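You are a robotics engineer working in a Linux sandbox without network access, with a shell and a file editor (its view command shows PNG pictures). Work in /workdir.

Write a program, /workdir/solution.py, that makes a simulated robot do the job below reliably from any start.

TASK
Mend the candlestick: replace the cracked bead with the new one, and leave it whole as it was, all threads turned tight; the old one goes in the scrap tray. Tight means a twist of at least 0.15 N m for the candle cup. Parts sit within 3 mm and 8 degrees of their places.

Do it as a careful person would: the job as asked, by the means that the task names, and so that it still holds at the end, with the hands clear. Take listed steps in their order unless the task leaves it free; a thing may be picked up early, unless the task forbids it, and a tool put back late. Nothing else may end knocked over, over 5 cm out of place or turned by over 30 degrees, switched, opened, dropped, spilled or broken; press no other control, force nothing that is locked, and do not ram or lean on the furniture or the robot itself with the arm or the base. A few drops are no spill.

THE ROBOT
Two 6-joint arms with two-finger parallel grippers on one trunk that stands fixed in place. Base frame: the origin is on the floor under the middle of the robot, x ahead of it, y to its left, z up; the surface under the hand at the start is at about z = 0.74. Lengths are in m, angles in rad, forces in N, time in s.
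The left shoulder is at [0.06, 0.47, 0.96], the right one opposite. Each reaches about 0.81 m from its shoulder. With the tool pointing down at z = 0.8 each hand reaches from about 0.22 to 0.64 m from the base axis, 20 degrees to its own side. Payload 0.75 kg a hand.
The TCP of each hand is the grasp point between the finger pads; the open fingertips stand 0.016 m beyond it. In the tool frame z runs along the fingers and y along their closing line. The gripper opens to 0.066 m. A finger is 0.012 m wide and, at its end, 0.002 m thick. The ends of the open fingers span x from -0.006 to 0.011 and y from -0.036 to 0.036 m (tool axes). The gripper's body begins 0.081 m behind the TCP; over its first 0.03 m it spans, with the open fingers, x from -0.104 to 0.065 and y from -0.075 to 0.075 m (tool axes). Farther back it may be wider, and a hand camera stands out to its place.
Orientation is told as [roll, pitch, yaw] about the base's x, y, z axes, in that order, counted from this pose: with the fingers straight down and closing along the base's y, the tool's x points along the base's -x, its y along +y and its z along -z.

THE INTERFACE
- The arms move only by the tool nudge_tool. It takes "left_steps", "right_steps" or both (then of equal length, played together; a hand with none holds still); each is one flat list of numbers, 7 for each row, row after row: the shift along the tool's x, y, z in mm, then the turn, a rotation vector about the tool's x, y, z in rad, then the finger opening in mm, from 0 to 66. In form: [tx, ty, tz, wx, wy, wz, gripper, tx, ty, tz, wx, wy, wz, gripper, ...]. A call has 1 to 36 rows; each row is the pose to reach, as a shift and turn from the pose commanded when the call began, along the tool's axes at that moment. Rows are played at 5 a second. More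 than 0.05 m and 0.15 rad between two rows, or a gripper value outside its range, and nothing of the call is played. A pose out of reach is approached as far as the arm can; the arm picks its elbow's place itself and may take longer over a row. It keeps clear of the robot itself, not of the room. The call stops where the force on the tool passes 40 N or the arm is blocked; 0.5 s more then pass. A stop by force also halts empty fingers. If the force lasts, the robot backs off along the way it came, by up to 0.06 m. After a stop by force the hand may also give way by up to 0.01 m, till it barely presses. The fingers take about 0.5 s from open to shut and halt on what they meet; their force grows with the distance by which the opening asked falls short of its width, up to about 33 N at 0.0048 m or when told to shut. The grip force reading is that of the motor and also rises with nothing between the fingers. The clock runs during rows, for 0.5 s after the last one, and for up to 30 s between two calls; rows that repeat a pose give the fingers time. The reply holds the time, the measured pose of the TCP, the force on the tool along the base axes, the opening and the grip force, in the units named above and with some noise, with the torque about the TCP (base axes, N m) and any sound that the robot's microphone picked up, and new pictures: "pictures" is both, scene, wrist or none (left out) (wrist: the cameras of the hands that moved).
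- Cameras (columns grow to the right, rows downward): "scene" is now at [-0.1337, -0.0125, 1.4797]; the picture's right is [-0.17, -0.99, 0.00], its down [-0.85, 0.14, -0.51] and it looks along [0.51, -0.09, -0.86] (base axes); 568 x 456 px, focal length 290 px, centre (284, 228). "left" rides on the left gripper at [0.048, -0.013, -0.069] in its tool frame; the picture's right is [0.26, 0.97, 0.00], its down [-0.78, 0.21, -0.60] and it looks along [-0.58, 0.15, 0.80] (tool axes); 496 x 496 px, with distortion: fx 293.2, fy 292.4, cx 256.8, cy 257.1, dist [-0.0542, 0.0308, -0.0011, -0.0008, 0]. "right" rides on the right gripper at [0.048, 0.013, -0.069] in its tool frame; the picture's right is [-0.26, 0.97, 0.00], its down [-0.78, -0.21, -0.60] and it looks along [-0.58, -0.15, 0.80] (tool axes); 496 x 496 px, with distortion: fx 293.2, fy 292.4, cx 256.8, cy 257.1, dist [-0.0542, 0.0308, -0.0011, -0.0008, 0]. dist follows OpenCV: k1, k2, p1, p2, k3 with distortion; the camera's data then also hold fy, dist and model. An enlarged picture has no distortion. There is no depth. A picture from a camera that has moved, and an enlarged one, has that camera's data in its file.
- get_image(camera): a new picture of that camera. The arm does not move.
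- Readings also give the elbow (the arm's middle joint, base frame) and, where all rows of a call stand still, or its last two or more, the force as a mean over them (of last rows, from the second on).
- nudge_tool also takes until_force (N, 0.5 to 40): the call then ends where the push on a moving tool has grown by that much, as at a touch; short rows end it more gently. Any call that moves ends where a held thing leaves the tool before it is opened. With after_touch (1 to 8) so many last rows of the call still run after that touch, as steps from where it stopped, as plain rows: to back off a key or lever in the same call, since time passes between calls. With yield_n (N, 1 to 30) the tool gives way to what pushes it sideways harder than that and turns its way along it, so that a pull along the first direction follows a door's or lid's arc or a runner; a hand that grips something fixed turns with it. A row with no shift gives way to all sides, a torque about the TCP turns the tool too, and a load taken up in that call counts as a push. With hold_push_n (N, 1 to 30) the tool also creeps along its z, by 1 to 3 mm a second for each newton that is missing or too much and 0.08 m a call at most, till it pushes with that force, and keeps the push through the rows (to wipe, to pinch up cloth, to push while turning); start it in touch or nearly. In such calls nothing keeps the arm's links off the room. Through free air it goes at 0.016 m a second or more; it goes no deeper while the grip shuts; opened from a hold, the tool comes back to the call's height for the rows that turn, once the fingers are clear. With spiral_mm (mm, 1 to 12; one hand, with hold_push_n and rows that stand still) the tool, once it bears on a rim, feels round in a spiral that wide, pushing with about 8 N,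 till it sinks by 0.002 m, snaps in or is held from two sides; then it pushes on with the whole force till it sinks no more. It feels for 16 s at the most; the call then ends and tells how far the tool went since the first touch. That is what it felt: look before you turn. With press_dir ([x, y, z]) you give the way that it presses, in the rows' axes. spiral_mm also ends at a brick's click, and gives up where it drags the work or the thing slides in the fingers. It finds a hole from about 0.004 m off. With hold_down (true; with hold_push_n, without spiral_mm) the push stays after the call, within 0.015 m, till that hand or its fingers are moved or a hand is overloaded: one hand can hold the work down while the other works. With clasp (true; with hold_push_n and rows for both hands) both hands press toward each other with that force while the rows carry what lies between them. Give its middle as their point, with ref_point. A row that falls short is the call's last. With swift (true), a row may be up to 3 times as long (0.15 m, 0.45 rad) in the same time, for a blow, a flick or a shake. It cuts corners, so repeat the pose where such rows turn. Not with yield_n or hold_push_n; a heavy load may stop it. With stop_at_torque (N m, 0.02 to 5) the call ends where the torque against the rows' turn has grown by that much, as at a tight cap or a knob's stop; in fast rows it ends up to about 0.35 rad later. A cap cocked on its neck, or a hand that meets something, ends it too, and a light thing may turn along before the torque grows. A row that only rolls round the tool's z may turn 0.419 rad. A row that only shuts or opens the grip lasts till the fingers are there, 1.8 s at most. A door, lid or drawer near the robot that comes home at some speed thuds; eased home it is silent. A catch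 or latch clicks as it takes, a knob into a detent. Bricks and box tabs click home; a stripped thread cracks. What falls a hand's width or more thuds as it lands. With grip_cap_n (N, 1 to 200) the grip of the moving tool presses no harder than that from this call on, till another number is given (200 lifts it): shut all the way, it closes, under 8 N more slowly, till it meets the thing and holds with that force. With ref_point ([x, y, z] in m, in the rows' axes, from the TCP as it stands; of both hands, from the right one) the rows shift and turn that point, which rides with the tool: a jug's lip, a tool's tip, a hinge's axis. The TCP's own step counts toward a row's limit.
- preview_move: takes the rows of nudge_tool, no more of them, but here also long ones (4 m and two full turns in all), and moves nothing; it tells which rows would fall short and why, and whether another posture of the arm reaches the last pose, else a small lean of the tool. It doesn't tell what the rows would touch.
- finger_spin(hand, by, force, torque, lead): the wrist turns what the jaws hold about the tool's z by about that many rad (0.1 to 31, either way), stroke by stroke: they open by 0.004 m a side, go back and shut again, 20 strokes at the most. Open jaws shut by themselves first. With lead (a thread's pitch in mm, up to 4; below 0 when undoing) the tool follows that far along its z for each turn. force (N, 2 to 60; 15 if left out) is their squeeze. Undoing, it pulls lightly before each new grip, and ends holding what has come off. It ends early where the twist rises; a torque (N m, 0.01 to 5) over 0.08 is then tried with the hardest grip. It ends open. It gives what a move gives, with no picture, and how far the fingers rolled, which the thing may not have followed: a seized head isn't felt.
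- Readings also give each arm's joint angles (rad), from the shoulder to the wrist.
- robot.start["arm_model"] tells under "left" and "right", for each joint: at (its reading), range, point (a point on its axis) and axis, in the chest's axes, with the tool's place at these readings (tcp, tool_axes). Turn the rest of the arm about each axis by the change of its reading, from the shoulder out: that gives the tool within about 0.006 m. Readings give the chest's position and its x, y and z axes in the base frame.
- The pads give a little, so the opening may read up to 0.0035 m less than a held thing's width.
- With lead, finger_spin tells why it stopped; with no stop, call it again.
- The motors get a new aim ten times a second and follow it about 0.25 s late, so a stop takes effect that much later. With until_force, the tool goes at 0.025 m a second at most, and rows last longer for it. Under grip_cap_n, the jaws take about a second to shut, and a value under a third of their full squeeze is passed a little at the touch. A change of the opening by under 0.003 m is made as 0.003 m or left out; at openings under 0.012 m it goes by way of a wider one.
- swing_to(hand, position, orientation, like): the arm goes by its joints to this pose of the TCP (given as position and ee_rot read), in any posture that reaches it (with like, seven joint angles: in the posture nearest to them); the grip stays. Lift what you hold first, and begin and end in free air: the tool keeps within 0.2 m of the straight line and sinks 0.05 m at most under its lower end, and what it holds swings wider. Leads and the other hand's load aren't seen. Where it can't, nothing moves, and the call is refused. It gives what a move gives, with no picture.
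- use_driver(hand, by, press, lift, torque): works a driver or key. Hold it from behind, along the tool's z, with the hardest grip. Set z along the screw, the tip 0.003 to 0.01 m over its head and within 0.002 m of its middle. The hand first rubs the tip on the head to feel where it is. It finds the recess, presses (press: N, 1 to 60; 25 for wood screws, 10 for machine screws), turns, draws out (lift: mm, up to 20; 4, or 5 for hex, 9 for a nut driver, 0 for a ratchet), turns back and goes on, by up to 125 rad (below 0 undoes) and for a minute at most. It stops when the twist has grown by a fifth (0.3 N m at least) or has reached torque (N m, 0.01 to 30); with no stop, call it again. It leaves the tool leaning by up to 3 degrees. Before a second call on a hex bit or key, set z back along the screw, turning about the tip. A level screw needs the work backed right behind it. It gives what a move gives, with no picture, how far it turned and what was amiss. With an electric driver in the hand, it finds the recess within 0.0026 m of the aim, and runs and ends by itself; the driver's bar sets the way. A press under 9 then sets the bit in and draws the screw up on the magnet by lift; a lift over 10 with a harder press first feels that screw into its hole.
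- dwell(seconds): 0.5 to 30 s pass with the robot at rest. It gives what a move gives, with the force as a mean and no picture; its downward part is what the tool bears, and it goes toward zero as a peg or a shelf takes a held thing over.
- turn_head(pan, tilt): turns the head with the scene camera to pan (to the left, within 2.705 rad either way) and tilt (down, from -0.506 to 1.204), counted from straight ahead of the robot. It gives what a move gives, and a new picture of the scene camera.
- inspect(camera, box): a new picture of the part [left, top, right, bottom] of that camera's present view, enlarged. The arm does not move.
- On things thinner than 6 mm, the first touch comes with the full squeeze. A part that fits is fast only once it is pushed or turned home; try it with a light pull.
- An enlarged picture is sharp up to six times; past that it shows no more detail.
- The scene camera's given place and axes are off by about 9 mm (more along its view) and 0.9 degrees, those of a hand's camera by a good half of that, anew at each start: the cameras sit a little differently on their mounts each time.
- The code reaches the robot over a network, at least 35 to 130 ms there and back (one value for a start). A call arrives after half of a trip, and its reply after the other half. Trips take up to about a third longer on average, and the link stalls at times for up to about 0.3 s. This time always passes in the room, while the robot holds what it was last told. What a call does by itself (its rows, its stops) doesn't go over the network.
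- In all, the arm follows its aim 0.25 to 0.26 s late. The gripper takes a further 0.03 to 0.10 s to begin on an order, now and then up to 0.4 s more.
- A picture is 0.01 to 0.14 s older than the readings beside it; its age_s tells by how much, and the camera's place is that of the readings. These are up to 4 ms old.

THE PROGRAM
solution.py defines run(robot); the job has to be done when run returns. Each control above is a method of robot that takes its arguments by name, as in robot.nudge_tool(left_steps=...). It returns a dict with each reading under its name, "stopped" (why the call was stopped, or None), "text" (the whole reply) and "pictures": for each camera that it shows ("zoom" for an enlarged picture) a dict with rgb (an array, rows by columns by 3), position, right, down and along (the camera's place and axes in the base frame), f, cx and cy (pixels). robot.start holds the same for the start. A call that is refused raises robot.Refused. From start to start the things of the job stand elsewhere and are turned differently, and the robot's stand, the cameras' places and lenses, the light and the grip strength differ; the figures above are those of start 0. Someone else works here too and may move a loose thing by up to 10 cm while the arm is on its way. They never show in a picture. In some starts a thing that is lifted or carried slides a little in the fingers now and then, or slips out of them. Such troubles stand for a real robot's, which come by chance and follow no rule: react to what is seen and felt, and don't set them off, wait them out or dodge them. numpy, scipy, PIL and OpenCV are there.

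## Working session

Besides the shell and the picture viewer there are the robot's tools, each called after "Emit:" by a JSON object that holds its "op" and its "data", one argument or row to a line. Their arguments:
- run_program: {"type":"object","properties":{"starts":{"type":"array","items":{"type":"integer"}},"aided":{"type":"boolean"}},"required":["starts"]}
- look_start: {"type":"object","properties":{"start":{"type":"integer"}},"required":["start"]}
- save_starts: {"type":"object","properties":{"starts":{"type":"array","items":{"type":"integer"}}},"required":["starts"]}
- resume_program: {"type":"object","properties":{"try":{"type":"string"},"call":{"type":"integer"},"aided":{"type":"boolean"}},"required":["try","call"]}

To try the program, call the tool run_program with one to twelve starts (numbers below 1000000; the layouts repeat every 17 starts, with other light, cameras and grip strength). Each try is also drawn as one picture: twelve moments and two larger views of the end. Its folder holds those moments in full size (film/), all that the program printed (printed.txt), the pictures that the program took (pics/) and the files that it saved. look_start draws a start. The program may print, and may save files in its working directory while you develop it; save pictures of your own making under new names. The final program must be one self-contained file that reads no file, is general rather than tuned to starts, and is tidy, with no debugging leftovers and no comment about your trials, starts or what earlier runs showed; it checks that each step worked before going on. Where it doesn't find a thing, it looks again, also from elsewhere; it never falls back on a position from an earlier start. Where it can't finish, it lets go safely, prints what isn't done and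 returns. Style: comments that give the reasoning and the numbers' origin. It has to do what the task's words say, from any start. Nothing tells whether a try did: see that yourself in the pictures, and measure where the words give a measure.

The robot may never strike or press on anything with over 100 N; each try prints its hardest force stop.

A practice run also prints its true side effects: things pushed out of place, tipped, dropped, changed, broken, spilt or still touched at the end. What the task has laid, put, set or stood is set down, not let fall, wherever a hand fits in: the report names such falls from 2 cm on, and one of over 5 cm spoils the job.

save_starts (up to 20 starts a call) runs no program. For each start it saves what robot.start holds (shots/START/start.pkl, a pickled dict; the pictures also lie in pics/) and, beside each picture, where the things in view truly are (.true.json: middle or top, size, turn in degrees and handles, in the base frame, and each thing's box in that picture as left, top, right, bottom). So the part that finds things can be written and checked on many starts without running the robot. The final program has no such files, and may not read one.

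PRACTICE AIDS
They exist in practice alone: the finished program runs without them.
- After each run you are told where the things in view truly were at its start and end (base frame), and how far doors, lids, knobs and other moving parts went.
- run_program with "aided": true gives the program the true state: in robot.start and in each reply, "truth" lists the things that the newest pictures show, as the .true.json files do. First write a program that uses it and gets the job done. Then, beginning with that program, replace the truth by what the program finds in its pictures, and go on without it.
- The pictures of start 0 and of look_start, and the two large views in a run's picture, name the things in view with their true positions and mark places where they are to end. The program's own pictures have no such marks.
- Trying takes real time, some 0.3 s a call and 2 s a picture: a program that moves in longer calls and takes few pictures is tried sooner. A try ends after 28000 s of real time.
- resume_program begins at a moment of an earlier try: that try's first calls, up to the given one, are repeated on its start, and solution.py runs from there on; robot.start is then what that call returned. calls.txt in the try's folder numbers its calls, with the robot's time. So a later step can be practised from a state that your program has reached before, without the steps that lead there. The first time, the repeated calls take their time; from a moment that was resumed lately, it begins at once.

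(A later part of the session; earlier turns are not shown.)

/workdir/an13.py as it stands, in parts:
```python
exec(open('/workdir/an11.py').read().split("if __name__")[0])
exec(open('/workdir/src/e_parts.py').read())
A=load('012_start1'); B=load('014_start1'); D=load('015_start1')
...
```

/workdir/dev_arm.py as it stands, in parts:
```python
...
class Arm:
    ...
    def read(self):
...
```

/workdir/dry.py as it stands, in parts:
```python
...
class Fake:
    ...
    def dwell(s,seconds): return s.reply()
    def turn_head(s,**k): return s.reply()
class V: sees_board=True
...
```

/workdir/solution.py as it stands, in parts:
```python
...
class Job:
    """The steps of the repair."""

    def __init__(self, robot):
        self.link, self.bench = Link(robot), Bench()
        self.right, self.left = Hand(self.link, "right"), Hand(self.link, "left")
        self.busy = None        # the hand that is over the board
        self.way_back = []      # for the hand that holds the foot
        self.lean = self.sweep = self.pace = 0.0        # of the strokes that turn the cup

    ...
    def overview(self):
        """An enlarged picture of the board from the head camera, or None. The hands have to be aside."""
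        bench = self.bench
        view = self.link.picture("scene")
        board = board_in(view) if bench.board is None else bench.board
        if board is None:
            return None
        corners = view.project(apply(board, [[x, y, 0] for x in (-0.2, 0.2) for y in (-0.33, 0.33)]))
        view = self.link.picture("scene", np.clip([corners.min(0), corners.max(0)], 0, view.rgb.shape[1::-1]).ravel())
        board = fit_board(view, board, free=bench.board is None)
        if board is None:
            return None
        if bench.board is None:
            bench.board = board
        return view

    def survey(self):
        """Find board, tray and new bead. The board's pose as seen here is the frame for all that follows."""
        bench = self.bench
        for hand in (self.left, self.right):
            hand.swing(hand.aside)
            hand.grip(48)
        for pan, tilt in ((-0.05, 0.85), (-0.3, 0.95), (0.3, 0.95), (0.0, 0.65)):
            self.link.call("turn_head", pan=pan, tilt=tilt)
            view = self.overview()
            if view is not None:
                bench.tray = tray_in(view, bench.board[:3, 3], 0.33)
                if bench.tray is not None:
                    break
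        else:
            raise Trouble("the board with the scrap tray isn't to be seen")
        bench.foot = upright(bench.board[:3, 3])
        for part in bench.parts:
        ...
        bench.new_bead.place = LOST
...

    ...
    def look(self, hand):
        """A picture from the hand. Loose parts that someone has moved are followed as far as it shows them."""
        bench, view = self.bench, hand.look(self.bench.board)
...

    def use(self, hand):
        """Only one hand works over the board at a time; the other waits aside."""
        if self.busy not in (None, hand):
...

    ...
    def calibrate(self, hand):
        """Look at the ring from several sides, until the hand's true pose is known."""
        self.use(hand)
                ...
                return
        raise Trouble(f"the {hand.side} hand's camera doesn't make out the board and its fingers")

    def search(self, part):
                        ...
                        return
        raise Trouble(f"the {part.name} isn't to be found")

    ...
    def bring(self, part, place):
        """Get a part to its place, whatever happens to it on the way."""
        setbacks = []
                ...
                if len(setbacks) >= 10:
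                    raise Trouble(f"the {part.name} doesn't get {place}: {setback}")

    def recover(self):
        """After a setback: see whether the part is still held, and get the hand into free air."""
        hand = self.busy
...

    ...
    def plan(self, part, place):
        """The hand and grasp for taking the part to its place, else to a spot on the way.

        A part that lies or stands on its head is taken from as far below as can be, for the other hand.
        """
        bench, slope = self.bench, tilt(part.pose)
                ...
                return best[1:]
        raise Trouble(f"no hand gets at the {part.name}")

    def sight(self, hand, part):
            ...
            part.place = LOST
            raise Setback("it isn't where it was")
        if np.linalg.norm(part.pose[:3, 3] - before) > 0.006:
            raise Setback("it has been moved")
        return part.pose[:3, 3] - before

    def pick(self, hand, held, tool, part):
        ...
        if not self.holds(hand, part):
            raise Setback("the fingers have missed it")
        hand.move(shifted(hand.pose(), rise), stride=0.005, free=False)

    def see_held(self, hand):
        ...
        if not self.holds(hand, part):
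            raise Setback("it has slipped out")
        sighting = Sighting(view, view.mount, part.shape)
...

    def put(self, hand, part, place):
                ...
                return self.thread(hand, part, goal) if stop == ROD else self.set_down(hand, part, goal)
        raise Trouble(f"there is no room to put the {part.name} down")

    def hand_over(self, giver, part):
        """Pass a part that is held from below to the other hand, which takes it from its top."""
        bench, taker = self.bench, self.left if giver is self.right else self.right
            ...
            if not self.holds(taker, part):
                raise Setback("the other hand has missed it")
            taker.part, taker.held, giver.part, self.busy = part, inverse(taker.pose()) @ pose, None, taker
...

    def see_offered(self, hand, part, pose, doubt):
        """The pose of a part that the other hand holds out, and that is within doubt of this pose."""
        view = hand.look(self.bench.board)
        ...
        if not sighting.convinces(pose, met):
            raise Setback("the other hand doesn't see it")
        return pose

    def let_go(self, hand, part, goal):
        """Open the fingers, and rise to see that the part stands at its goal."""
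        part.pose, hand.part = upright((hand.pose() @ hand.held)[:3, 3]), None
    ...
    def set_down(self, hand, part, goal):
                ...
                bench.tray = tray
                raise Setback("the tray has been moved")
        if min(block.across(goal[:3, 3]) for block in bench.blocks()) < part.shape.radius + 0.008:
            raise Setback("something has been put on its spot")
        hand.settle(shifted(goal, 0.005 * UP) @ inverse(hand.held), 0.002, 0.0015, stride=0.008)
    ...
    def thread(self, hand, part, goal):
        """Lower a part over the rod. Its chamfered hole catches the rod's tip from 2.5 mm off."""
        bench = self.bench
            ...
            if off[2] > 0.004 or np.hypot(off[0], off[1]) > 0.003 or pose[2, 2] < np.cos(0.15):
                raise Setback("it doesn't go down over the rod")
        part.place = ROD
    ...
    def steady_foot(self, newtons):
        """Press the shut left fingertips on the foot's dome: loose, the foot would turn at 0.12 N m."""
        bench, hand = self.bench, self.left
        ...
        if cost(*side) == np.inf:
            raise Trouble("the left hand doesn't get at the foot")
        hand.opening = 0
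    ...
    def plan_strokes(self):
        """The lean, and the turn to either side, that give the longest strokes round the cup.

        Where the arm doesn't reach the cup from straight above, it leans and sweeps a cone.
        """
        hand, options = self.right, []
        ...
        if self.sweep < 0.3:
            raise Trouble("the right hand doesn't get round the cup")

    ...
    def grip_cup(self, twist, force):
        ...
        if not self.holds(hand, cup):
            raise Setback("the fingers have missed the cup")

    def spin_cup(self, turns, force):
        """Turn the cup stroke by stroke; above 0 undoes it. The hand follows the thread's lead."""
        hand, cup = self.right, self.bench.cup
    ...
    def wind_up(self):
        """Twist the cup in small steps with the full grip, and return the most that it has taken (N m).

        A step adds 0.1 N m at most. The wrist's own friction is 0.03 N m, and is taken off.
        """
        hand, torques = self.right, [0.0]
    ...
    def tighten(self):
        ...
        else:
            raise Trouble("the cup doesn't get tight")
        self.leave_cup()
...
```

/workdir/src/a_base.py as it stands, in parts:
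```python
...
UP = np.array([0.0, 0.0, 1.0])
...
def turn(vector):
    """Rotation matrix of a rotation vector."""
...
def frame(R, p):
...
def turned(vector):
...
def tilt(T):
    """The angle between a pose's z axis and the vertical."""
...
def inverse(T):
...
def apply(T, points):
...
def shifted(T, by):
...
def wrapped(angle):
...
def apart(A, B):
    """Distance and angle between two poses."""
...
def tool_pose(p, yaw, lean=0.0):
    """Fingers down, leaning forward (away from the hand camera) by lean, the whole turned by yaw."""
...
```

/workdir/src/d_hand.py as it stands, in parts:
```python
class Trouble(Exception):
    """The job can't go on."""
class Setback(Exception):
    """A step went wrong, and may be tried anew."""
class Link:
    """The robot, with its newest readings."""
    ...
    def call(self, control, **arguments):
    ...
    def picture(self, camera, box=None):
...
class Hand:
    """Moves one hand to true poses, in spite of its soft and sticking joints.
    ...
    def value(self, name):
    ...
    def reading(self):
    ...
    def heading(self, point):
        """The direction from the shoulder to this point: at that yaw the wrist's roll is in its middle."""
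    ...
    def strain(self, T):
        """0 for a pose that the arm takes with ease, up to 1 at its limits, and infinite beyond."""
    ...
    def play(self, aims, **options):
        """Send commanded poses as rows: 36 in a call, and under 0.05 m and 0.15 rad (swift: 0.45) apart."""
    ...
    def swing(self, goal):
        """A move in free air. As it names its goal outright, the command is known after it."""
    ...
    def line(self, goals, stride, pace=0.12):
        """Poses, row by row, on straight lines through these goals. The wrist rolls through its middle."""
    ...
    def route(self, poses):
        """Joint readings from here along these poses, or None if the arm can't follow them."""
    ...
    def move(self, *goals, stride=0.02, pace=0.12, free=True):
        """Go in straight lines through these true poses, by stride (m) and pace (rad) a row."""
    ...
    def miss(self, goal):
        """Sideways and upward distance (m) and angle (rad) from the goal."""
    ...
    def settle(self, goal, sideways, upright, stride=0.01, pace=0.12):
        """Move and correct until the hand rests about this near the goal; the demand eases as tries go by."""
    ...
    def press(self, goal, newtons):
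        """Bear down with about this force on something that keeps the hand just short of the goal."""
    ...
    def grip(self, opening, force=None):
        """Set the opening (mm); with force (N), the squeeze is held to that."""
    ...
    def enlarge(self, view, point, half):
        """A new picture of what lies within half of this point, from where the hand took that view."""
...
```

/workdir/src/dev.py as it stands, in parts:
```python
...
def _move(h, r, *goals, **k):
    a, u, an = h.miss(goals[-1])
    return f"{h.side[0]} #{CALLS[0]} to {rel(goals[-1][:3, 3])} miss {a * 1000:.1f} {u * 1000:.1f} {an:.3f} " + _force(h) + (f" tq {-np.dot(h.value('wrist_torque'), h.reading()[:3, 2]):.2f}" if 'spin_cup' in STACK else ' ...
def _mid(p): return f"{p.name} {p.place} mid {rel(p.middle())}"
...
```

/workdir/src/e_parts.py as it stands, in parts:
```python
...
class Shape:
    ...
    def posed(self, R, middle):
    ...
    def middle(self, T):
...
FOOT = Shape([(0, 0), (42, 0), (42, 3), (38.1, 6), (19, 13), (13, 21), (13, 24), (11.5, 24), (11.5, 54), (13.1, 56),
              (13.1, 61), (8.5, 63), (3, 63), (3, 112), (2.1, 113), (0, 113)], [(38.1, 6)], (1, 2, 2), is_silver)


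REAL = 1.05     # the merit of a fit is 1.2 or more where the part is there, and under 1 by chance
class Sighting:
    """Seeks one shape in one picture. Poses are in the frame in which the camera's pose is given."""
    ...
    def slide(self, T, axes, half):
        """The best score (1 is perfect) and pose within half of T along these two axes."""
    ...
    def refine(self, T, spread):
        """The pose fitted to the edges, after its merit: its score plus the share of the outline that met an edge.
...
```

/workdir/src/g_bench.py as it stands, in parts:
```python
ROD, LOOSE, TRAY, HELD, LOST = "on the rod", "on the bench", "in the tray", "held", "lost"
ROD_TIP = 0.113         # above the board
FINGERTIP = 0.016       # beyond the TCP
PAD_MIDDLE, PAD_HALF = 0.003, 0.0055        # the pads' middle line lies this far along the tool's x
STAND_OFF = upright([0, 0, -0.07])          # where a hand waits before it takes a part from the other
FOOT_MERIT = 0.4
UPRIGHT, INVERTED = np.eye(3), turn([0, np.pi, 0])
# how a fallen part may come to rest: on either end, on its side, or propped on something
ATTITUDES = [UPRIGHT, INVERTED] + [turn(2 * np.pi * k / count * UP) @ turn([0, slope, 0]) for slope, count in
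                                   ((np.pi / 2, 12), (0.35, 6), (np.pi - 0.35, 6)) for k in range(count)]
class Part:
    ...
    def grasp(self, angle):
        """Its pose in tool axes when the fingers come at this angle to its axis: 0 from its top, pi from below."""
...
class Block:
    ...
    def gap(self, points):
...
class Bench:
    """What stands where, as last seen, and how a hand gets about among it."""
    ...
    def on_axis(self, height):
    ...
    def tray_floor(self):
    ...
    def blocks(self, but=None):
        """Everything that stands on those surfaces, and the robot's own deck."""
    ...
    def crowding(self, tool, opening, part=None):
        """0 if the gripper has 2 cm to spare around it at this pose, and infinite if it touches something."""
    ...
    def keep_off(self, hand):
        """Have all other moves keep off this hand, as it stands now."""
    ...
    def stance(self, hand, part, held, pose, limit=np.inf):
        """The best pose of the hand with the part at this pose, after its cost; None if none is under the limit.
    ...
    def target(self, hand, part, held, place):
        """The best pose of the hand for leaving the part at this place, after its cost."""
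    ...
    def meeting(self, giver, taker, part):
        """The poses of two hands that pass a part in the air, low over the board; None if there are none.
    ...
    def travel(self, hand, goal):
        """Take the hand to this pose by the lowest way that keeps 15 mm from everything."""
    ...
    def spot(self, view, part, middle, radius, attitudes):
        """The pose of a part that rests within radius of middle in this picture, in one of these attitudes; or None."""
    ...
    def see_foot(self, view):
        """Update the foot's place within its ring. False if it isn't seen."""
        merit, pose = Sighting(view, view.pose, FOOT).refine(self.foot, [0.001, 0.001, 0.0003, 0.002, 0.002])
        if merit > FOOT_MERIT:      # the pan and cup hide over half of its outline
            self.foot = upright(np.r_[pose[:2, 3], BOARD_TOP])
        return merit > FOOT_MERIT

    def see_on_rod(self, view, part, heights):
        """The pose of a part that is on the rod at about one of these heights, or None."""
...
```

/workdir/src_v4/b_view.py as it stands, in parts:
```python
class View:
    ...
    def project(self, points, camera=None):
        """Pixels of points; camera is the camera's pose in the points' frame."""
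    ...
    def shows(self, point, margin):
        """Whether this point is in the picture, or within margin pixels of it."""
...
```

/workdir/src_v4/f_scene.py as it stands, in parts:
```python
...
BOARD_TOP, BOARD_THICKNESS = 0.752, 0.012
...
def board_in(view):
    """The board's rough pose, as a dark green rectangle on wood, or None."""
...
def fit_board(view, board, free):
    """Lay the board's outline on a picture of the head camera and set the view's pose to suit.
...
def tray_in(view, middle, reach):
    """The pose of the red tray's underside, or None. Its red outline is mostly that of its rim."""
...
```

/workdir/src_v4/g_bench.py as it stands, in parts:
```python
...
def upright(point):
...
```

```bash
cd /workdir; python3 - <<'E'
def sub(path, old, new, cnt=1):
    s=open(path).read(); assert old in s, (path, old); open(path,'w').write(s.replace(old,new,cnt))
sub('src/e_parts.py',"[(38.1, 6)], (1, 2, 2), is_silver)","[(38.1, 6)], (1, 2, 2),\n             lambda *tone: True)")
sub('src/g_bench.py',"FOOT_MERIT = 0.4\n","")
sub('src/g_bench.py','''        if merit > FOOT_MERIT:      # the pan and cup hide over half of its outline
            self.foot = upright(np.r_[pose[:2, 3], BOARD_TOP])
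        return merit > FOOT_MERIT
''','''        if merit < REAL / 3:        # the pan and cup hide over half of its outline
            return False
        self.foot = upright(np.r_[pose[:2, 3], BOARD_TOP])
        return True
''')
E
cat > src/h_job.py <<'E'


PITCH = 0.001           # of the cup's thread, which is four turns long
CUP_FREE = 0.106        # the cup's underside when it rests on top of its thread
CUP_GRIP = 0.032        # the TCP above that underside while the cup is turned
CARRY_FORCE, SPIN_FORCE, FULL_FORCE = 15, 10, 200
TIGHT = 0.18            # N m: the 0.15 that is asked for, and the noise of the reading


class Job:
    """The steps of the repair."""

    def __init__(self, robot):
        self.link, self.bench = Link(robot), Bench()
        self.right, self.left = Hand(self.link, "right"), Hand(self.link, "left")
        self.busy = None        # the hand that is over the board
        self.way_back = []      # for the hand that holds the foot
        self.lean = self.sweep = self.pace = 0.0        # of the strokes that turn the cup
        self.searches = 0
        self.tight = False

    # Looking about

    def overview(self):
        """An enlarged picture of the board from the head camera, or None. The hands have to be aside."""
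        bench = self.bench
        view = self.link.picture("scene")
        board = board_in(view) if bench.board is None else bench.board
        if board is None:
            return None
        corners = view.project(apply(board, [[x, y, 0] for x in (-0.2, 0.2) for y in (-0.33, 0.33)]))
        view = self.link.picture("scene", np.clip([corners.min(0), corners.max(0)], 0, view.rgb.shape[1::-1]).ravel())
        board = fit_board(view, board, free=bench.board is None)
        if board is None:
            return None
        if bench.board is None:
            bench.board = board
        return view

    def survey(self):
        """Find board, tray and new bead. The board's pose as seen here is the frame for all that follows."""
        bench = self.bench
        for hand in (self.left, self.right):
            hand.swing(hand.aside)
            hand.grip(48)
        for pan, tilt_down in ((-0.05, 0.85), (-0.3, 0.95), (0.3, 0.95), (0.0, 0.65)):
            self.link.call("turn_head", pan=pan, tilt=tilt_down)
            view = self.overview()
            if view is not None:
                bench.tray = tray_in(view, bench.board[:3, 3], 0.33)
                if bench.tray is not None:
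                    break
        else:
            raise Trouble("the board with the scrap tray isn't to be seen")
        bench.foot = upright(bench.board[:3, 3])
        for part in bench.parts:
            part.pose = upright(bench.on_axis(part.seat))
        bench.new_bead.place = LOST
        self.note(bench.new_bead, bench.spot(view, bench.new_bead, bench.board[:3, 3], 0.33, [UPRIGHT]))

    def note(self, part, pose):
        """Record where a part was seen resting, if it was."""
        if pose is not None:
            part.pose = pose
            part.place = TRAY if self.bench.tray_floor().across(part.middle()) < 0 else LOOSE
        return pose is not None

    def look(self, hand):
        """A picture from the hand. Loose parts that someone has moved are followed as far as it shows them."""
        bench, view = self.bench, hand.look(self.bench.board)
        for part in bench.parts:
            part.seen = False
            if part.place in (LOOSE, TRAY) and view.shows(part.middle(), 100):
                part.seen = any(self.note(part, bench.spot(view, part, part.middle(), radius, [part.pose[:3, :3]]))
                                for radius in (0.008, 0.11))
        return view

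    def use(self, hand):
        """Only one hand works over the board at a time; the other waits aside."""
        if self.busy not in (None, hand):
            self.bench.travel(self.busy, self.busy.aside)
        self.busy = hand

    def view_of(self, hand, point, twist, lean, height):
        """A picture of the point from the nearest free pose at this height, or None if there is none."""
        yaw = hand.heading(point) + twist
        for back in np.arange(0.06, 0.4, 0.02):
            goal = tool_pose(np.r_[point[:2], BOARD_TOP + height] - back * turn(yaw * UP)[:, 0], yaw, lean)
            if hand.strain(goal) < 0.3 and self.bench.crowding(goal, hand.opening) == 0:
                with contextlib.suppress(Setback):
                    self.use(hand)
                    self.bench.travel(hand, goal)
                    return hand.look(self.bench.board)
                self.recover()
                break
        return None

    def calibrate(self, hand):
        """Look at the ring from several sides, until the hand's true pose is known."""
        seen = 0
        for twist, lean, height in ((0, 0, 0.24), (0.7, 0, 0.21), (-0.7, 0, 0.21), (0, 0.3, 0.19),
                                    (0.35, 0.15, 0.27), (-0.35, 0.3, 0.23), (1.0, 0.3, 0.2), (-1.0, 0.15, 0.25)):
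            view = self.view_of(hand, self.bench.foot[:3, 3], twist, lean, height)
            seen += view is not None and view.sees_board
            if seen >= 4 and hand.fingers_seen:
                return
        raise Trouble(f"the {hand.side} hand's camera doesn't make out the board and its fingers")

    def search(self, part):
        """Look for a lost part: where it was, with the head camera, then along the board with the hands."""
        bench, last = self.bench, part.middle()
        self.searches += 1
        twist = (0.0, 0.8, -0.8)[self.searches % 3]     # never twice running from the same side

        def found(view, point, radius):
            if view is None:
                return False
            if bench.is_next_for_rod(part) and view.shows(bench.on_axis(part.seat), -20):
                pose = bench.see_on_rod(view, part, [part.seat] + [0.104, CUP_FREE] * (part is bench.cup))
                if pose is not None:
                    part.place, part.pose, part.doubtful = ROD, pose, False
                    return True
            self.note(part, bench.spot(view, part, point, radius, ATTITUDES))
            part.doubtful |= part.place != LOST and tilt(part.pose) > 0
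            return part.place != LOST

        if found(self.view_of(self.busy or self.right, last, twist, 0.0, 0.17), last, 0.15):
            return
        self.use(None)
        if found(self.overview(), bench.board[:3, 3], 0.4):
            return
        for hand, y in ((self.right, -0.1), (self.right, -0.25), (self.left, 0.05), (self.left, 0.2)):
            for x, twist in ((-0.1, 0.8), (0.1, -0.8)):
                point = apply(bench.board, [x, y, 0])
                if found(self.view_of(hand, point, twist, 0.0, 0.2), point, 0.2):
                    return
        raise Trouble(f"the {part.name} isn't to be found")

    def examine(self, part):
        """Look closely how a fallen part rests, and which of its ends is up."""
        bench = self.bench
        hands = sorted((self.right, self.left), key=lambda hand: np.linalg.norm(hand.chain.shoulder - part.middle()))
        for twist, hand in itertools.product((0.0, 0.8, -0.8), hands):
            view = self.view_of(hand, part.middle(), twist, 0.0, 0.15)
            if view is not None and view.shows(part.middle(), -40):
                close = hand.enlarge(view, part.middle(), 0.08)
                if self.note(part, bench.spot(close, part, part.middle(), 0.03, ATTITUDES)):
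                    break
        else:
            part.place = LOST
            raise Setback("it isn't where it seemed to be")
        if part.shape.telltale is not None and abs(part.pose[2, 2]) > 0.7:
            part.pose = which_way_up(close, hand.enlarge(view, part.middle(), 1.6 * part.shape.radius), part)
        part.doubtful = False

    # Moving one part

    def bring(self, part, place):
        """Get a part to its place, whatever happens to it on the way."""
        setbacks = []
        while part.place != place:
            try:
                if part.place == LOST:
                    self.search(part)
                elif part.place == HELD:
                    self.put(self.busy, part, place)
                elif part.doubtful:
                    self.examine(part)
                else:
                    self.pick(*self.plan(part, place), part)
            except Setback as setback:
                setbacks.append(setback)
                self.recover()
                if len(setbacks) >= 12:
                    raise Trouble(f"the {part.name} doesn't get {place}: {setback}")

    def recover(self):
        """After a setback: see whether the part is still held, and get the hand into free air."""
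        hand = self.busy
        if hand is None:
            return
        part = hand.part
        if part is not None and not self.holds(hand, part):
            part.place, part.pose, part.doubtful, hand.part = LOST, hand.pose() @ hand.held, True, None
            hand.opening = part.opening
        now = hand.pose()
        near_rod = np.linalg.norm((now[:3, 3] - self.bench.foot[:3, 3])[:2]) < 0.03
        with contextlib.suppress(Setback):
            hand.grip(hand.opening)
            for lift in np.arange(BOARD_TOP + (0.16 if near_rod else 0.07) - now[2, 3], 0.002, -0.005):
                if hand.route(hand.line([shifted(now, lift * UP)], 0.01)) is not None:
                    hand.move(shifted(now, lift * UP), stride=0.006, free=False)
                    break
        if not hand.aim_is_known:
            hand.swing(hand.aim)

    def holds(self, hand, part):
        """The pads give by up to 3.5 mm; a part that is taken askew is a little wider."""
        return part.width - 0.005 < hand.gap() < part.width + 0.005

    def plan(self, part, place):
        """The hand and grasp for taking the part to its place, else to a spot on the way.

        A part that lies or stands on its head is taken from as far below as can be, for the other hand.
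        """
        bench, slope = self.bench, tilt(part.pose)
        for stop in (place, LOOSE):
            best = (np.inf,)
            for hand, bias in ((self.right, 0.0), (self.left, 0.3)):
                for lean, side in itertools.product((0.0, 0.1, 0.2, 0.3, 0.4, 0.5, 0.6, -0.15, -0.3, -0.45),
                                                    (1, -1) if 0 < slope < np.pi else (1,)):
                    held, angle = part.grasp(side * slope + lean), abs(wrapped(side * slope + lean))
                    cost = bias + (0.0 if angle < 0.7 else 3 + 4 * max(0.0, 2.0 - angle))
                    if 0.7 <= angle < 1.5 or cost + abs(lean) >= best[0]:
                        continue
                    more, tool = bench.stance(hand, part, held, part.pose, best[0] - cost)
                    if tool is not None:
                        cost += more + (bench.target(hand, part, held, stop)[0] if angle < 0.7 else 0.0)
                        best = min(best, (cost, hand, held, tool), key=lambda option: option[0])
            if best[0] < np.inf:
                return best[1:]
        raise Trouble(f"no hand gets at the {part.name}")

    def sight(self, hand, part):
        """Look at a part between or below the fingers. Returns how far it is from where it was thought to be."""
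        before = part.middle()
        view = self.look(hand)
        if part.place == ROD:
            self.bench.see_foot(view)
            height = part.pose[2, 3] - BOARD_TOP
            pose = self.bench.see_on_rod(view, part, [height, height - 0.002, height + 0.002])
            part.seen = pose is not None
            if part.seen:
                part.pose = pose
        if not part.seen:
            part.place = LOST
            raise Setback("it isn't where it was")
        if np.linalg.norm(part.middle() - before) > 0.006:
            raise Setback("it has been moved")
        return part.middle() - before

    def pick(self, hand, held, tool, part):
        bench = self.bench
        self.use(hand)
        hand.opening = part.opening
        rise = bench.rise(part, part.pose) * UP
        bench.travel(hand, shifted(tool, rise))
        tool = shifted(tool, self.sight(hand, part))
        hand.settle(shifted(tool, rise), 0.0015, 0.004)
        hand.settle(tool, 0.0008, 0.001, stride=0.008)
        tool = shifted(tool, self.sight(hand, part))
        across, up, _ = hand.miss(tool)
        if across > 0.0015 or abs(up) > 0.0015:
            hand.settle(tool, 0.0008, 0.001)
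        self.close_on(hand, part, tool @ held)
        if not self.holds(hand, part):
            raise Setback("the fingers have missed it")
        hand.move(shifted(hand.pose(), rise), stride=0.005, free=False)

    def close_on(self, hand, part, pose):
        """Shut the fingers on a part at this pose. They draw it into their middle."""
        hand.part, part.place, hand.held = part, HELD, inverse(hand.pose()) @ pose
        hand.grip(0, CARRY_FORCE)
        hand.held = inverse(hand.pose()) @ pose
        hand.held[1, 3] -= part.shape.middle(hand.held)[1]

    def see_held(self, hand):
        """Look how the part sits in the fingers now: it may have slid between the pads, or been knocked askew."""
        part, view = hand.part, self.look(hand)
        if not self.holds(hand, part):
            raise Setback("it has slipped out")
        sighting, best = Sighting(view, view.mount, part.shape), (REAL, hand.held)
        for swivel in (0.0, 0.15, -0.15, 0.3, -0.3, 0.5, -0.5):
            pose = part.shape.posed(turn([0, swivel, 0]) @ hand.held[:3, :3], part.shape.middle(hand.held))
            _, pose = sighting.slide(pose, np.eye(3)[[0, 2]], 0.01)
            merit, pose = sighting.refine(pose, [0.002, 0.001, 0.002] + ([0.03, 0.06] if swivel else [0.002] * 2))
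            # a part seldom swivels, and the fit's own scatter is 0.07 rad: only a much better fit counts
            if not swivel or apart(pose, hand.held)[1] > 0.1:
                best = max(best, (merit - 0.25 * bool(swivel), pose), key=lambda fit: fit[0])
        hand.held = best[1]
        return view

    def put(self, hand, part, place):
        self.see_held(hand)
        if hand.held[2, 2] > -0.25:     # held from its side or from below
            return self.hand_over(hand, part)
        for stop in (LOOSE,) if part.doubtful and place == ROD else (place, LOOSE):
            tool = self.bench.target(hand, part, hand.held, stop)[1]
            if tool is not None:
                goal = tool @ hand.held
                return self.thread(hand, part, goal) if stop == ROD else self.set_down(hand, part, goal)
        raise Trouble(f"there is no room to put the {part.name} down")

    def hand_over(self, giver, part):
        """Pass a part that is held from below to the other hand, which takes it from its top."""
        bench, taker = self.bench, self.left if giver is self.right else self.right
        poses = bench.meeting(giver, taker, part)
        if poses is None or part.turned_over >= 5:
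            raise Trouble(f"the {part.name} doesn't get the right way up")
        held = inverse(poses[1]) @ poses[0] @ giver.held
        bench.travel(giver, poses[0])
        self.see_held(giver)
        pose = giver.pose() @ giver.held
        bench.keep_off(giver)
        try:
            taker.opening = part.opening
            bench.travel(taker, pose @ inverse(held) @ STAND_OFF)
            # so far from their usual postures the arms disagree by up to a centimetre: the taker's own eye decides
            for distance, doubt in ((0.03, 0.016), (0.018, 0.004), (0.0, 0.003), (0.0, 0.003)):
                pose = self.see_offered(taker, part, pose, doubt)
                taker.settle(pose @ inverse(held) @ upright([0, 0, -distance]), 0.001, 0.001, stride=0.006)
            self.close_on(taker, part, pose)
            if self.holds(taker, part):
                self.busy, part.doubtful, part.turned_over = taker, True, part.turned_over + 1
        finally:
            empty = taker if self.busy is giver else giver
            empty.part = None
            with contextlib.suppress(Setback):
                empty.grip(part.opening)
                empty.move(empty.pose() @ STAND_OFF, stride=0.01)
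            bench.keep_off(self.busy)
            self.withdraw(empty)
        if self.busy is giver:
            raise Setback("the other hand has missed it")

    def see_offered(self, hand, part, pose, doubt):
        """The pose of a part that the other hand holds out, and that is within doubt of this pose."""
        view = hand.look(self.bench.board)
        sighting = Sighting(view, view.pose, part.shape)
        matches = [sighting.slide(pose @ upright(share * doubt * UP), pose[:3, :2].T, doubt) for share in (0, -0.5, 0.5)]
        merit, pose = max((sighting.refine(pose, [0.002, 0.002, doubt / 2, 6 * doubt, 6 * doubt]) for _, pose in matches),
                          key=lambda fit: fit[0])
        if merit < 0.9 * REAL:      # a finger hides some of it
            raise Setback("the other hand doesn't see it")
        return pose

    def withdraw(self, hand):
        """Take a hand aside, past the other one."""
        try:
            if not hand.aim_is_known:
                hand.swing(hand.aim)
            self.bench.travel(hand, hand.aside)
        except Setback as setback:
            raise Trouble(str(setback))
        finally:
            self.bench.other_hand = []

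    def let_go(self, hand, part, goal):
        """Open the fingers, and rise to see that the part stands at its goal."""
        part.pose, hand.part = upright((hand.pose() @ hand.held)[:3, 3]), None
        part.pose[2, 3] = goal[2, 3]
        hand.grip(part.opening)
        hand.move(shifted(hand.pose(), self.bench.rise(part, goal) * UP), stride=0.01)
        self.sight(hand, part)

    def set_down(self, hand, part, goal):
        bench = self.bench
        bench.travel(hand, shifted(goal, bench.rise(part, goal) * UP) @ inverse(hand.held))
        view = self.see_held(hand)
        if bench.tray_floor().across(goal[:3, 3]) < 0:
            tray = tray_in(view, bench.tray[:3, 3], 0.11)
            if tray is not None and apart(tray, bench.tray)[0] > 0.015:
                bench.tray = tray
                raise Setback("the tray has been moved")
        if min(block.across(goal[:3, 3]) for block in bench.blocks()) < part.shape.radius + 0.008:
            raise Setback("something has been put on its spot")
        hand.settle(shifted(goal, 0.005 * UP) @ inverse(hand.held), 0.002, 0.0015, stride=0.008)
        self.see_held(hand)
        # the soft arm ends a small way down about 1.5 mm short
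        hand.move(shifted(goal, -0.0015 * UP) @ inverse(hand.held), stride=0.002, free=False)
        self.note(part, goal)
        self.let_go(hand, part, goal)

    def thread(self, hand, part, goal):
        """Lower a part over the rod. Its chamfered hole catches the rod's tip from 2.5 mm off."""
        bench = self.bench
        seat = CUP_FREE if part is bench.cup else part.seat

        def tool(height):
            return frame(goal[:3, :3], bench.on_axis(height)) @ inverse(hand.held)

        bench.travel(hand, tool(ROD_TIP + 0.012))
        bench.see_foot(self.see_held(hand))
        hand.settle(tool(ROD_TIP + 0.004), 0.0005, 0.0015, stride=0.004)
        for height, stride in ((max(seat - 0.001, ROD_TIP - 0.01), 0.002), (seat - 0.0015, 0.004)):
            hand.move(tool(height), stride=stride, free=False)
            self.see_held(hand)
            pose = hand.pose() @ hand.held
            off = pose[:3, 3] - bench.on_axis(max(height, seat))
            if off[2] > 0.004 or np.hypot(off[0], off[1]) > 0.003 or tilt(pose) > 0.15:
                raise Setback("it doesn't go down over the rod")
        part.place = ROD
        self.let_go(hand, part, upright(bench.on_axis(seat)))

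    # The cup's thread

    def at_foot(self, work, newtons):
        """Have the right hand work on the cup while the left steadies the foot. Returns whether it got done."""
        try:
            self.steady_foot(newtons)
            return work()
        except Setback:
            if self.busy is self.right:
                self.right.opening = self.bench.cup.opening
            self.recover()
            return False
        finally:
            self.release_foot()

    def steady_foot(self, newtons):
        """Press the shut left fingertips on the foot's dome: loose, the foot would turn at 0.12 N m."""
        bench, hand = self.bench, self.left
        self.use(hand)

        def tips_at(radius, height, twist, roll):
            # far over and on its side, the gripper leaves the cup free for the other hand
            yaw = hand.heading(bench.foot[:3, 3]) + twist
            slant = tool_pose(bench.on_axis(height) - radius * turn(yaw * UP)[:, 0], yaw, 0.85)
            return slant @ turned(roll * UP) @ upright([-PAD_MIDDLE, 0, -FINGERTIP])

        def way_in(twist, roll):
            return [tips_at(radius, height, twist, roll) for radius, height in ((0.09, 0.12), (0.06, 0.06), (0.034, 0.02))]

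        def cost(twist, roll):
            poses = way_in(twist, roll)
            return max(hand.strain(pose) for pose in poses) + max(bench.crowding(pose, 0) for pose in poses) \
                + 0.1 * abs(twist - 0.7) + 0.1 * (twist * roll < 0)

        side = min(itertools.product((0.3, 0.5, 0.7, 0.9, -0.3, -0.5, -0.7, -0.9), (np.pi / 2, -np.pi / 2)),
                   key=lambda side: cost(*side))
        if cost(*side) == np.inf:
            raise Trouble("the left hand doesn't get at the foot")
        hand.opening = 0
        bench.travel(hand, way_in(*side)[0])
        self.way_back = way_in(*side)[::-1]
        hand.move(way_in(*side)[1])
        bench.see_foot(hand.look(bench.board))
        hand.settle(way_in(*side)[2], 0.001, 0.002)
        bench.see_foot(hand.look(bench.board))
        # the dome is 13 mm high there, as the fingertips feel it
        hand.move(tips_at(0.034, 0.009, *side), stride=0.002, free=False)
        hand.press(tips_at(0.034, 0.009, *side), newtons)
        self.busy = None
        bench.keep_off(hand)

    def release_foot(self):
        if self.way_back:
            self.use(self.left)
            self.bench.other_hand, way, self.way_back = [], self.way_back, []
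            self.left.move(*way, stride=0.01, free=False)
        self.left.opening = 48

    def plan_strokes(self):
        """The lean, and the turn to either side, that give the longest strokes round the cup.

        Where the arm doesn't reach the cup from straight above, it leans and sweeps a cone.
        """
        hand, options = self.right, []
        for lean in (0.0, 0.1, 0.2, 0.3, 0.4):
            sweep = 0.0
            while sweep < 2.35 and all(hand.strain(self.at_cup(height, side * (sweep + 0.2), lean)) < 0.8
                                       for side in (-1, 1) for height in (0.102, 0.14)):
                sweep += 0.2
            options.append((sweep - 2 * lean, lean, sweep))
        _, self.lean, self.sweep = max(options)
        self.pace = 0.13 if self.lean else 0.33     # with no lean, only the wrist rolls
        if self.sweep < 0.3:
            raise Trouble("the right hand doesn't get round the cup")

    def at_cup(self, height, twist, lean=None):
        point = self.bench.on_axis(height + CUP_GRIP)
        return tool_pose(point, self.right.heading(point) + twist, self.lean if lean is None else lean)

    def cup_height(self):
        return self.bench.cup.pose[2, 3] - BOARD_TOP

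    def reach_round_cup(self, way):
        """Bring the open right fingers over the cup, looking at it from the strokes' ends."""
        bench, hand = self.bench, self.right
        self.use(hand)
        hand.opening = bench.cup.opening
        self.plan_strokes()
        bench.travel(hand, self.at_cup(0.14, 0.0))
        for side in (1, 0, -1):
            hand.move(self.at_cup(0.14, side * way * self.sweep), pace=self.pace)
            self.sight(hand, bench.cup)

    def grip_cup(self, twist, force):
        hand, cup = self.right, self.bench.cup
        if hand.pose()[2, 3] > BOARD_TOP + 0.12 + CUP_GRIP:
            hand.settle(self.at_cup(0.14, twist), 0.0015, 0.004, pace=self.pace)
        hand.settle(self.at_cup(self.cup_height(), twist), 0.0013, 0.002, pace=self.pace)
        hand.grip(0, force)
        if not self.holds(hand, cup):
            raise Setback("the fingers have missed the cup")

    def spin_cup(self, turns, force):
        """Turn the cup stroke by stroke; above 0 undoes it. The hand follows the thread's lead."""
        hand, cup = self.right, self.bench.cup
        way = np.sign(turns)
        for _ in range(int(np.ceil(abs(turns) * np.pi / self.sweep))):
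            self.grip_cup(-way * self.sweep, force)
            height = np.clip(self.cup_height() + way * PITCH * self.sweep / np.pi, cup.seat - 0.0005, CUP_FREE)
            hand.move(self.at_cup(height - 0.0005, way * self.sweep), pace=self.pace, free=False)
            cup.pose = upright(self.bench.on_axis(height))
            hand.grip(cup.opening)

    def leave_cup(self):
        """Rise from the cup, and see how high it stands."""
        hand = self.right
        hand.move(self.at_cup(0.14, hand.twist(hand.pose())), stride=0.01)
        self.sight(hand, self.bench.cup)

    def unscrew(self):
        """Turn the cup till it stands on top of its thread, where it rises no more."""
        self.reach_round_cup(1)
        for _ in range(3):
            before = self.cup_height()
            self.spin_cup(0.2, FULL_FORCE)
            self.spin_cup(max(CUP_FREE - self.cup_height(), 0) / PITCH + 0.6, 20)
            self.leave_cup()
            # heights are seen to about 0.3 mm
            if self.cup_height() > CUP_FREE - (0.0004 if self.cup_height() > before + 0.0004 else 0.0012):
                return True
        return False

    def wind_up(self):
        """Twist the cup in small steps with the full grip, and return the most that it has taken (N m).

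        A step adds 0.1 N m at most. The wrist's own friction is 0.03 N m, and is taken off.
        """
        hand, torques = self.right, [0.0]
        self.grip_cup(min(self.sweep, 0.4), FULL_FORCE)
        step = turned(-0.02 * hand.pose()[:3, :3].T @ UP)
        for steps in range(35):
            hand.play([hand.aim @ step])
            torques.append(-np.dot(hand.value("wrist_torque"), hand.reading()[:3, 2]) - 0.03)
            most = np.convolve(torques, [0.5, 0.5]).max()
            if most > TIGHT + 0.06 or (steps >= 8 and most < 0.08):
                break
        hand.grip(self.bench.cup.opening)
        return most

    def tighten(self):
        """Turn the cup down till it is tight, and see that it has come to its seat."""
        cup = self.bench.cup
        self.reach_round_cup(-1)
        # with a light grip the fingers slip as soon as the cup is down
        self.spin_cup(-max(self.cup_height() - cup.seat, 0) / PITCH - 1, SPIN_FORCE)
        for _ in range(4):
            if self.wind_up() > TIGHT:
                self.leave_cup()
                return self.cup_height() < cup.seat + 0.001
            self.spin_cup(-1, SPIN_FORCE)
        self.leave_cup()
        return False

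    # The whole job

    def mend(self):
        bench, cup = self.bench, self.bench.cup
        self.survey()
        self.calibrate(self.right)
        self.calibrate(self.left)
        if bench.new_bead.place == LOST:
            self.search(bench.new_bead)
        for newtons in (8, 8, 11, 11, 14):
            if cup.place == LOST:
                self.search(cup)
            if cup.place != ROD or self.at_foot(self.unscrew, newtons):
                break
        else:
            raise Trouble("the cup doesn't come off its thread")
        for part in (cup, bench.pan, bench.collar):
            self.bring(part, LOOSE)
        self.bring(bench.old_bead, TRAY)
        for part in (bench.new_bead, bench.collar, bench.pan):
            self.bring(part, ROD)
        for newtons in (8, 8, 11, 11, 14):
            self.bring(cup, ROD)
            self.tight = self.at_foot(self.tighten, newtons)
            if self.tight:
                break
        else:
            raise Trouble("the cup doesn't get tight")
        self.bring(bench.old_bead, TRAY)
        self.use(None)

    def give_up(self):
        """Stand what is held on the board, and take the hands away, as far as that can be done."""
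        def unload():
            if self.busy is not None and self.busy.part is not None:
                self.set_aside(self.busy, self.busy.part)

        for step in (self.recover, unload, self.release_foot, lambda: self.use(None)):
            with contextlib.suppress(Trouble, Setback, self.link.robot.Refused):
                step()

    def set_aside(self, hand, part):
        """Put a part down whichever way up it is held."""
        attitude = hand.pose()[:3, :3] @ hand.held[:3, :3] if hand.held[2, 2] > -0.25 else UPRIGHT
        self.see_held(hand)

    def left_undone(self):
        bench = self.bench
        undone = [f"the {part.name} isn't {place}" for part, place in
                  [(bench.old_bead, TRAY)] + [(part, ROD) for part in (bench.new_bead, bench.collar, bench.pan, bench.cup)]
                  if part.place != place or part.pose is None]
        return undone + ["the cup isn't turned tight"] * (not self.tight)
E
grep -n "def which_way_up\|def is_next_for_rod" src/*
```

```text
(no output)
```

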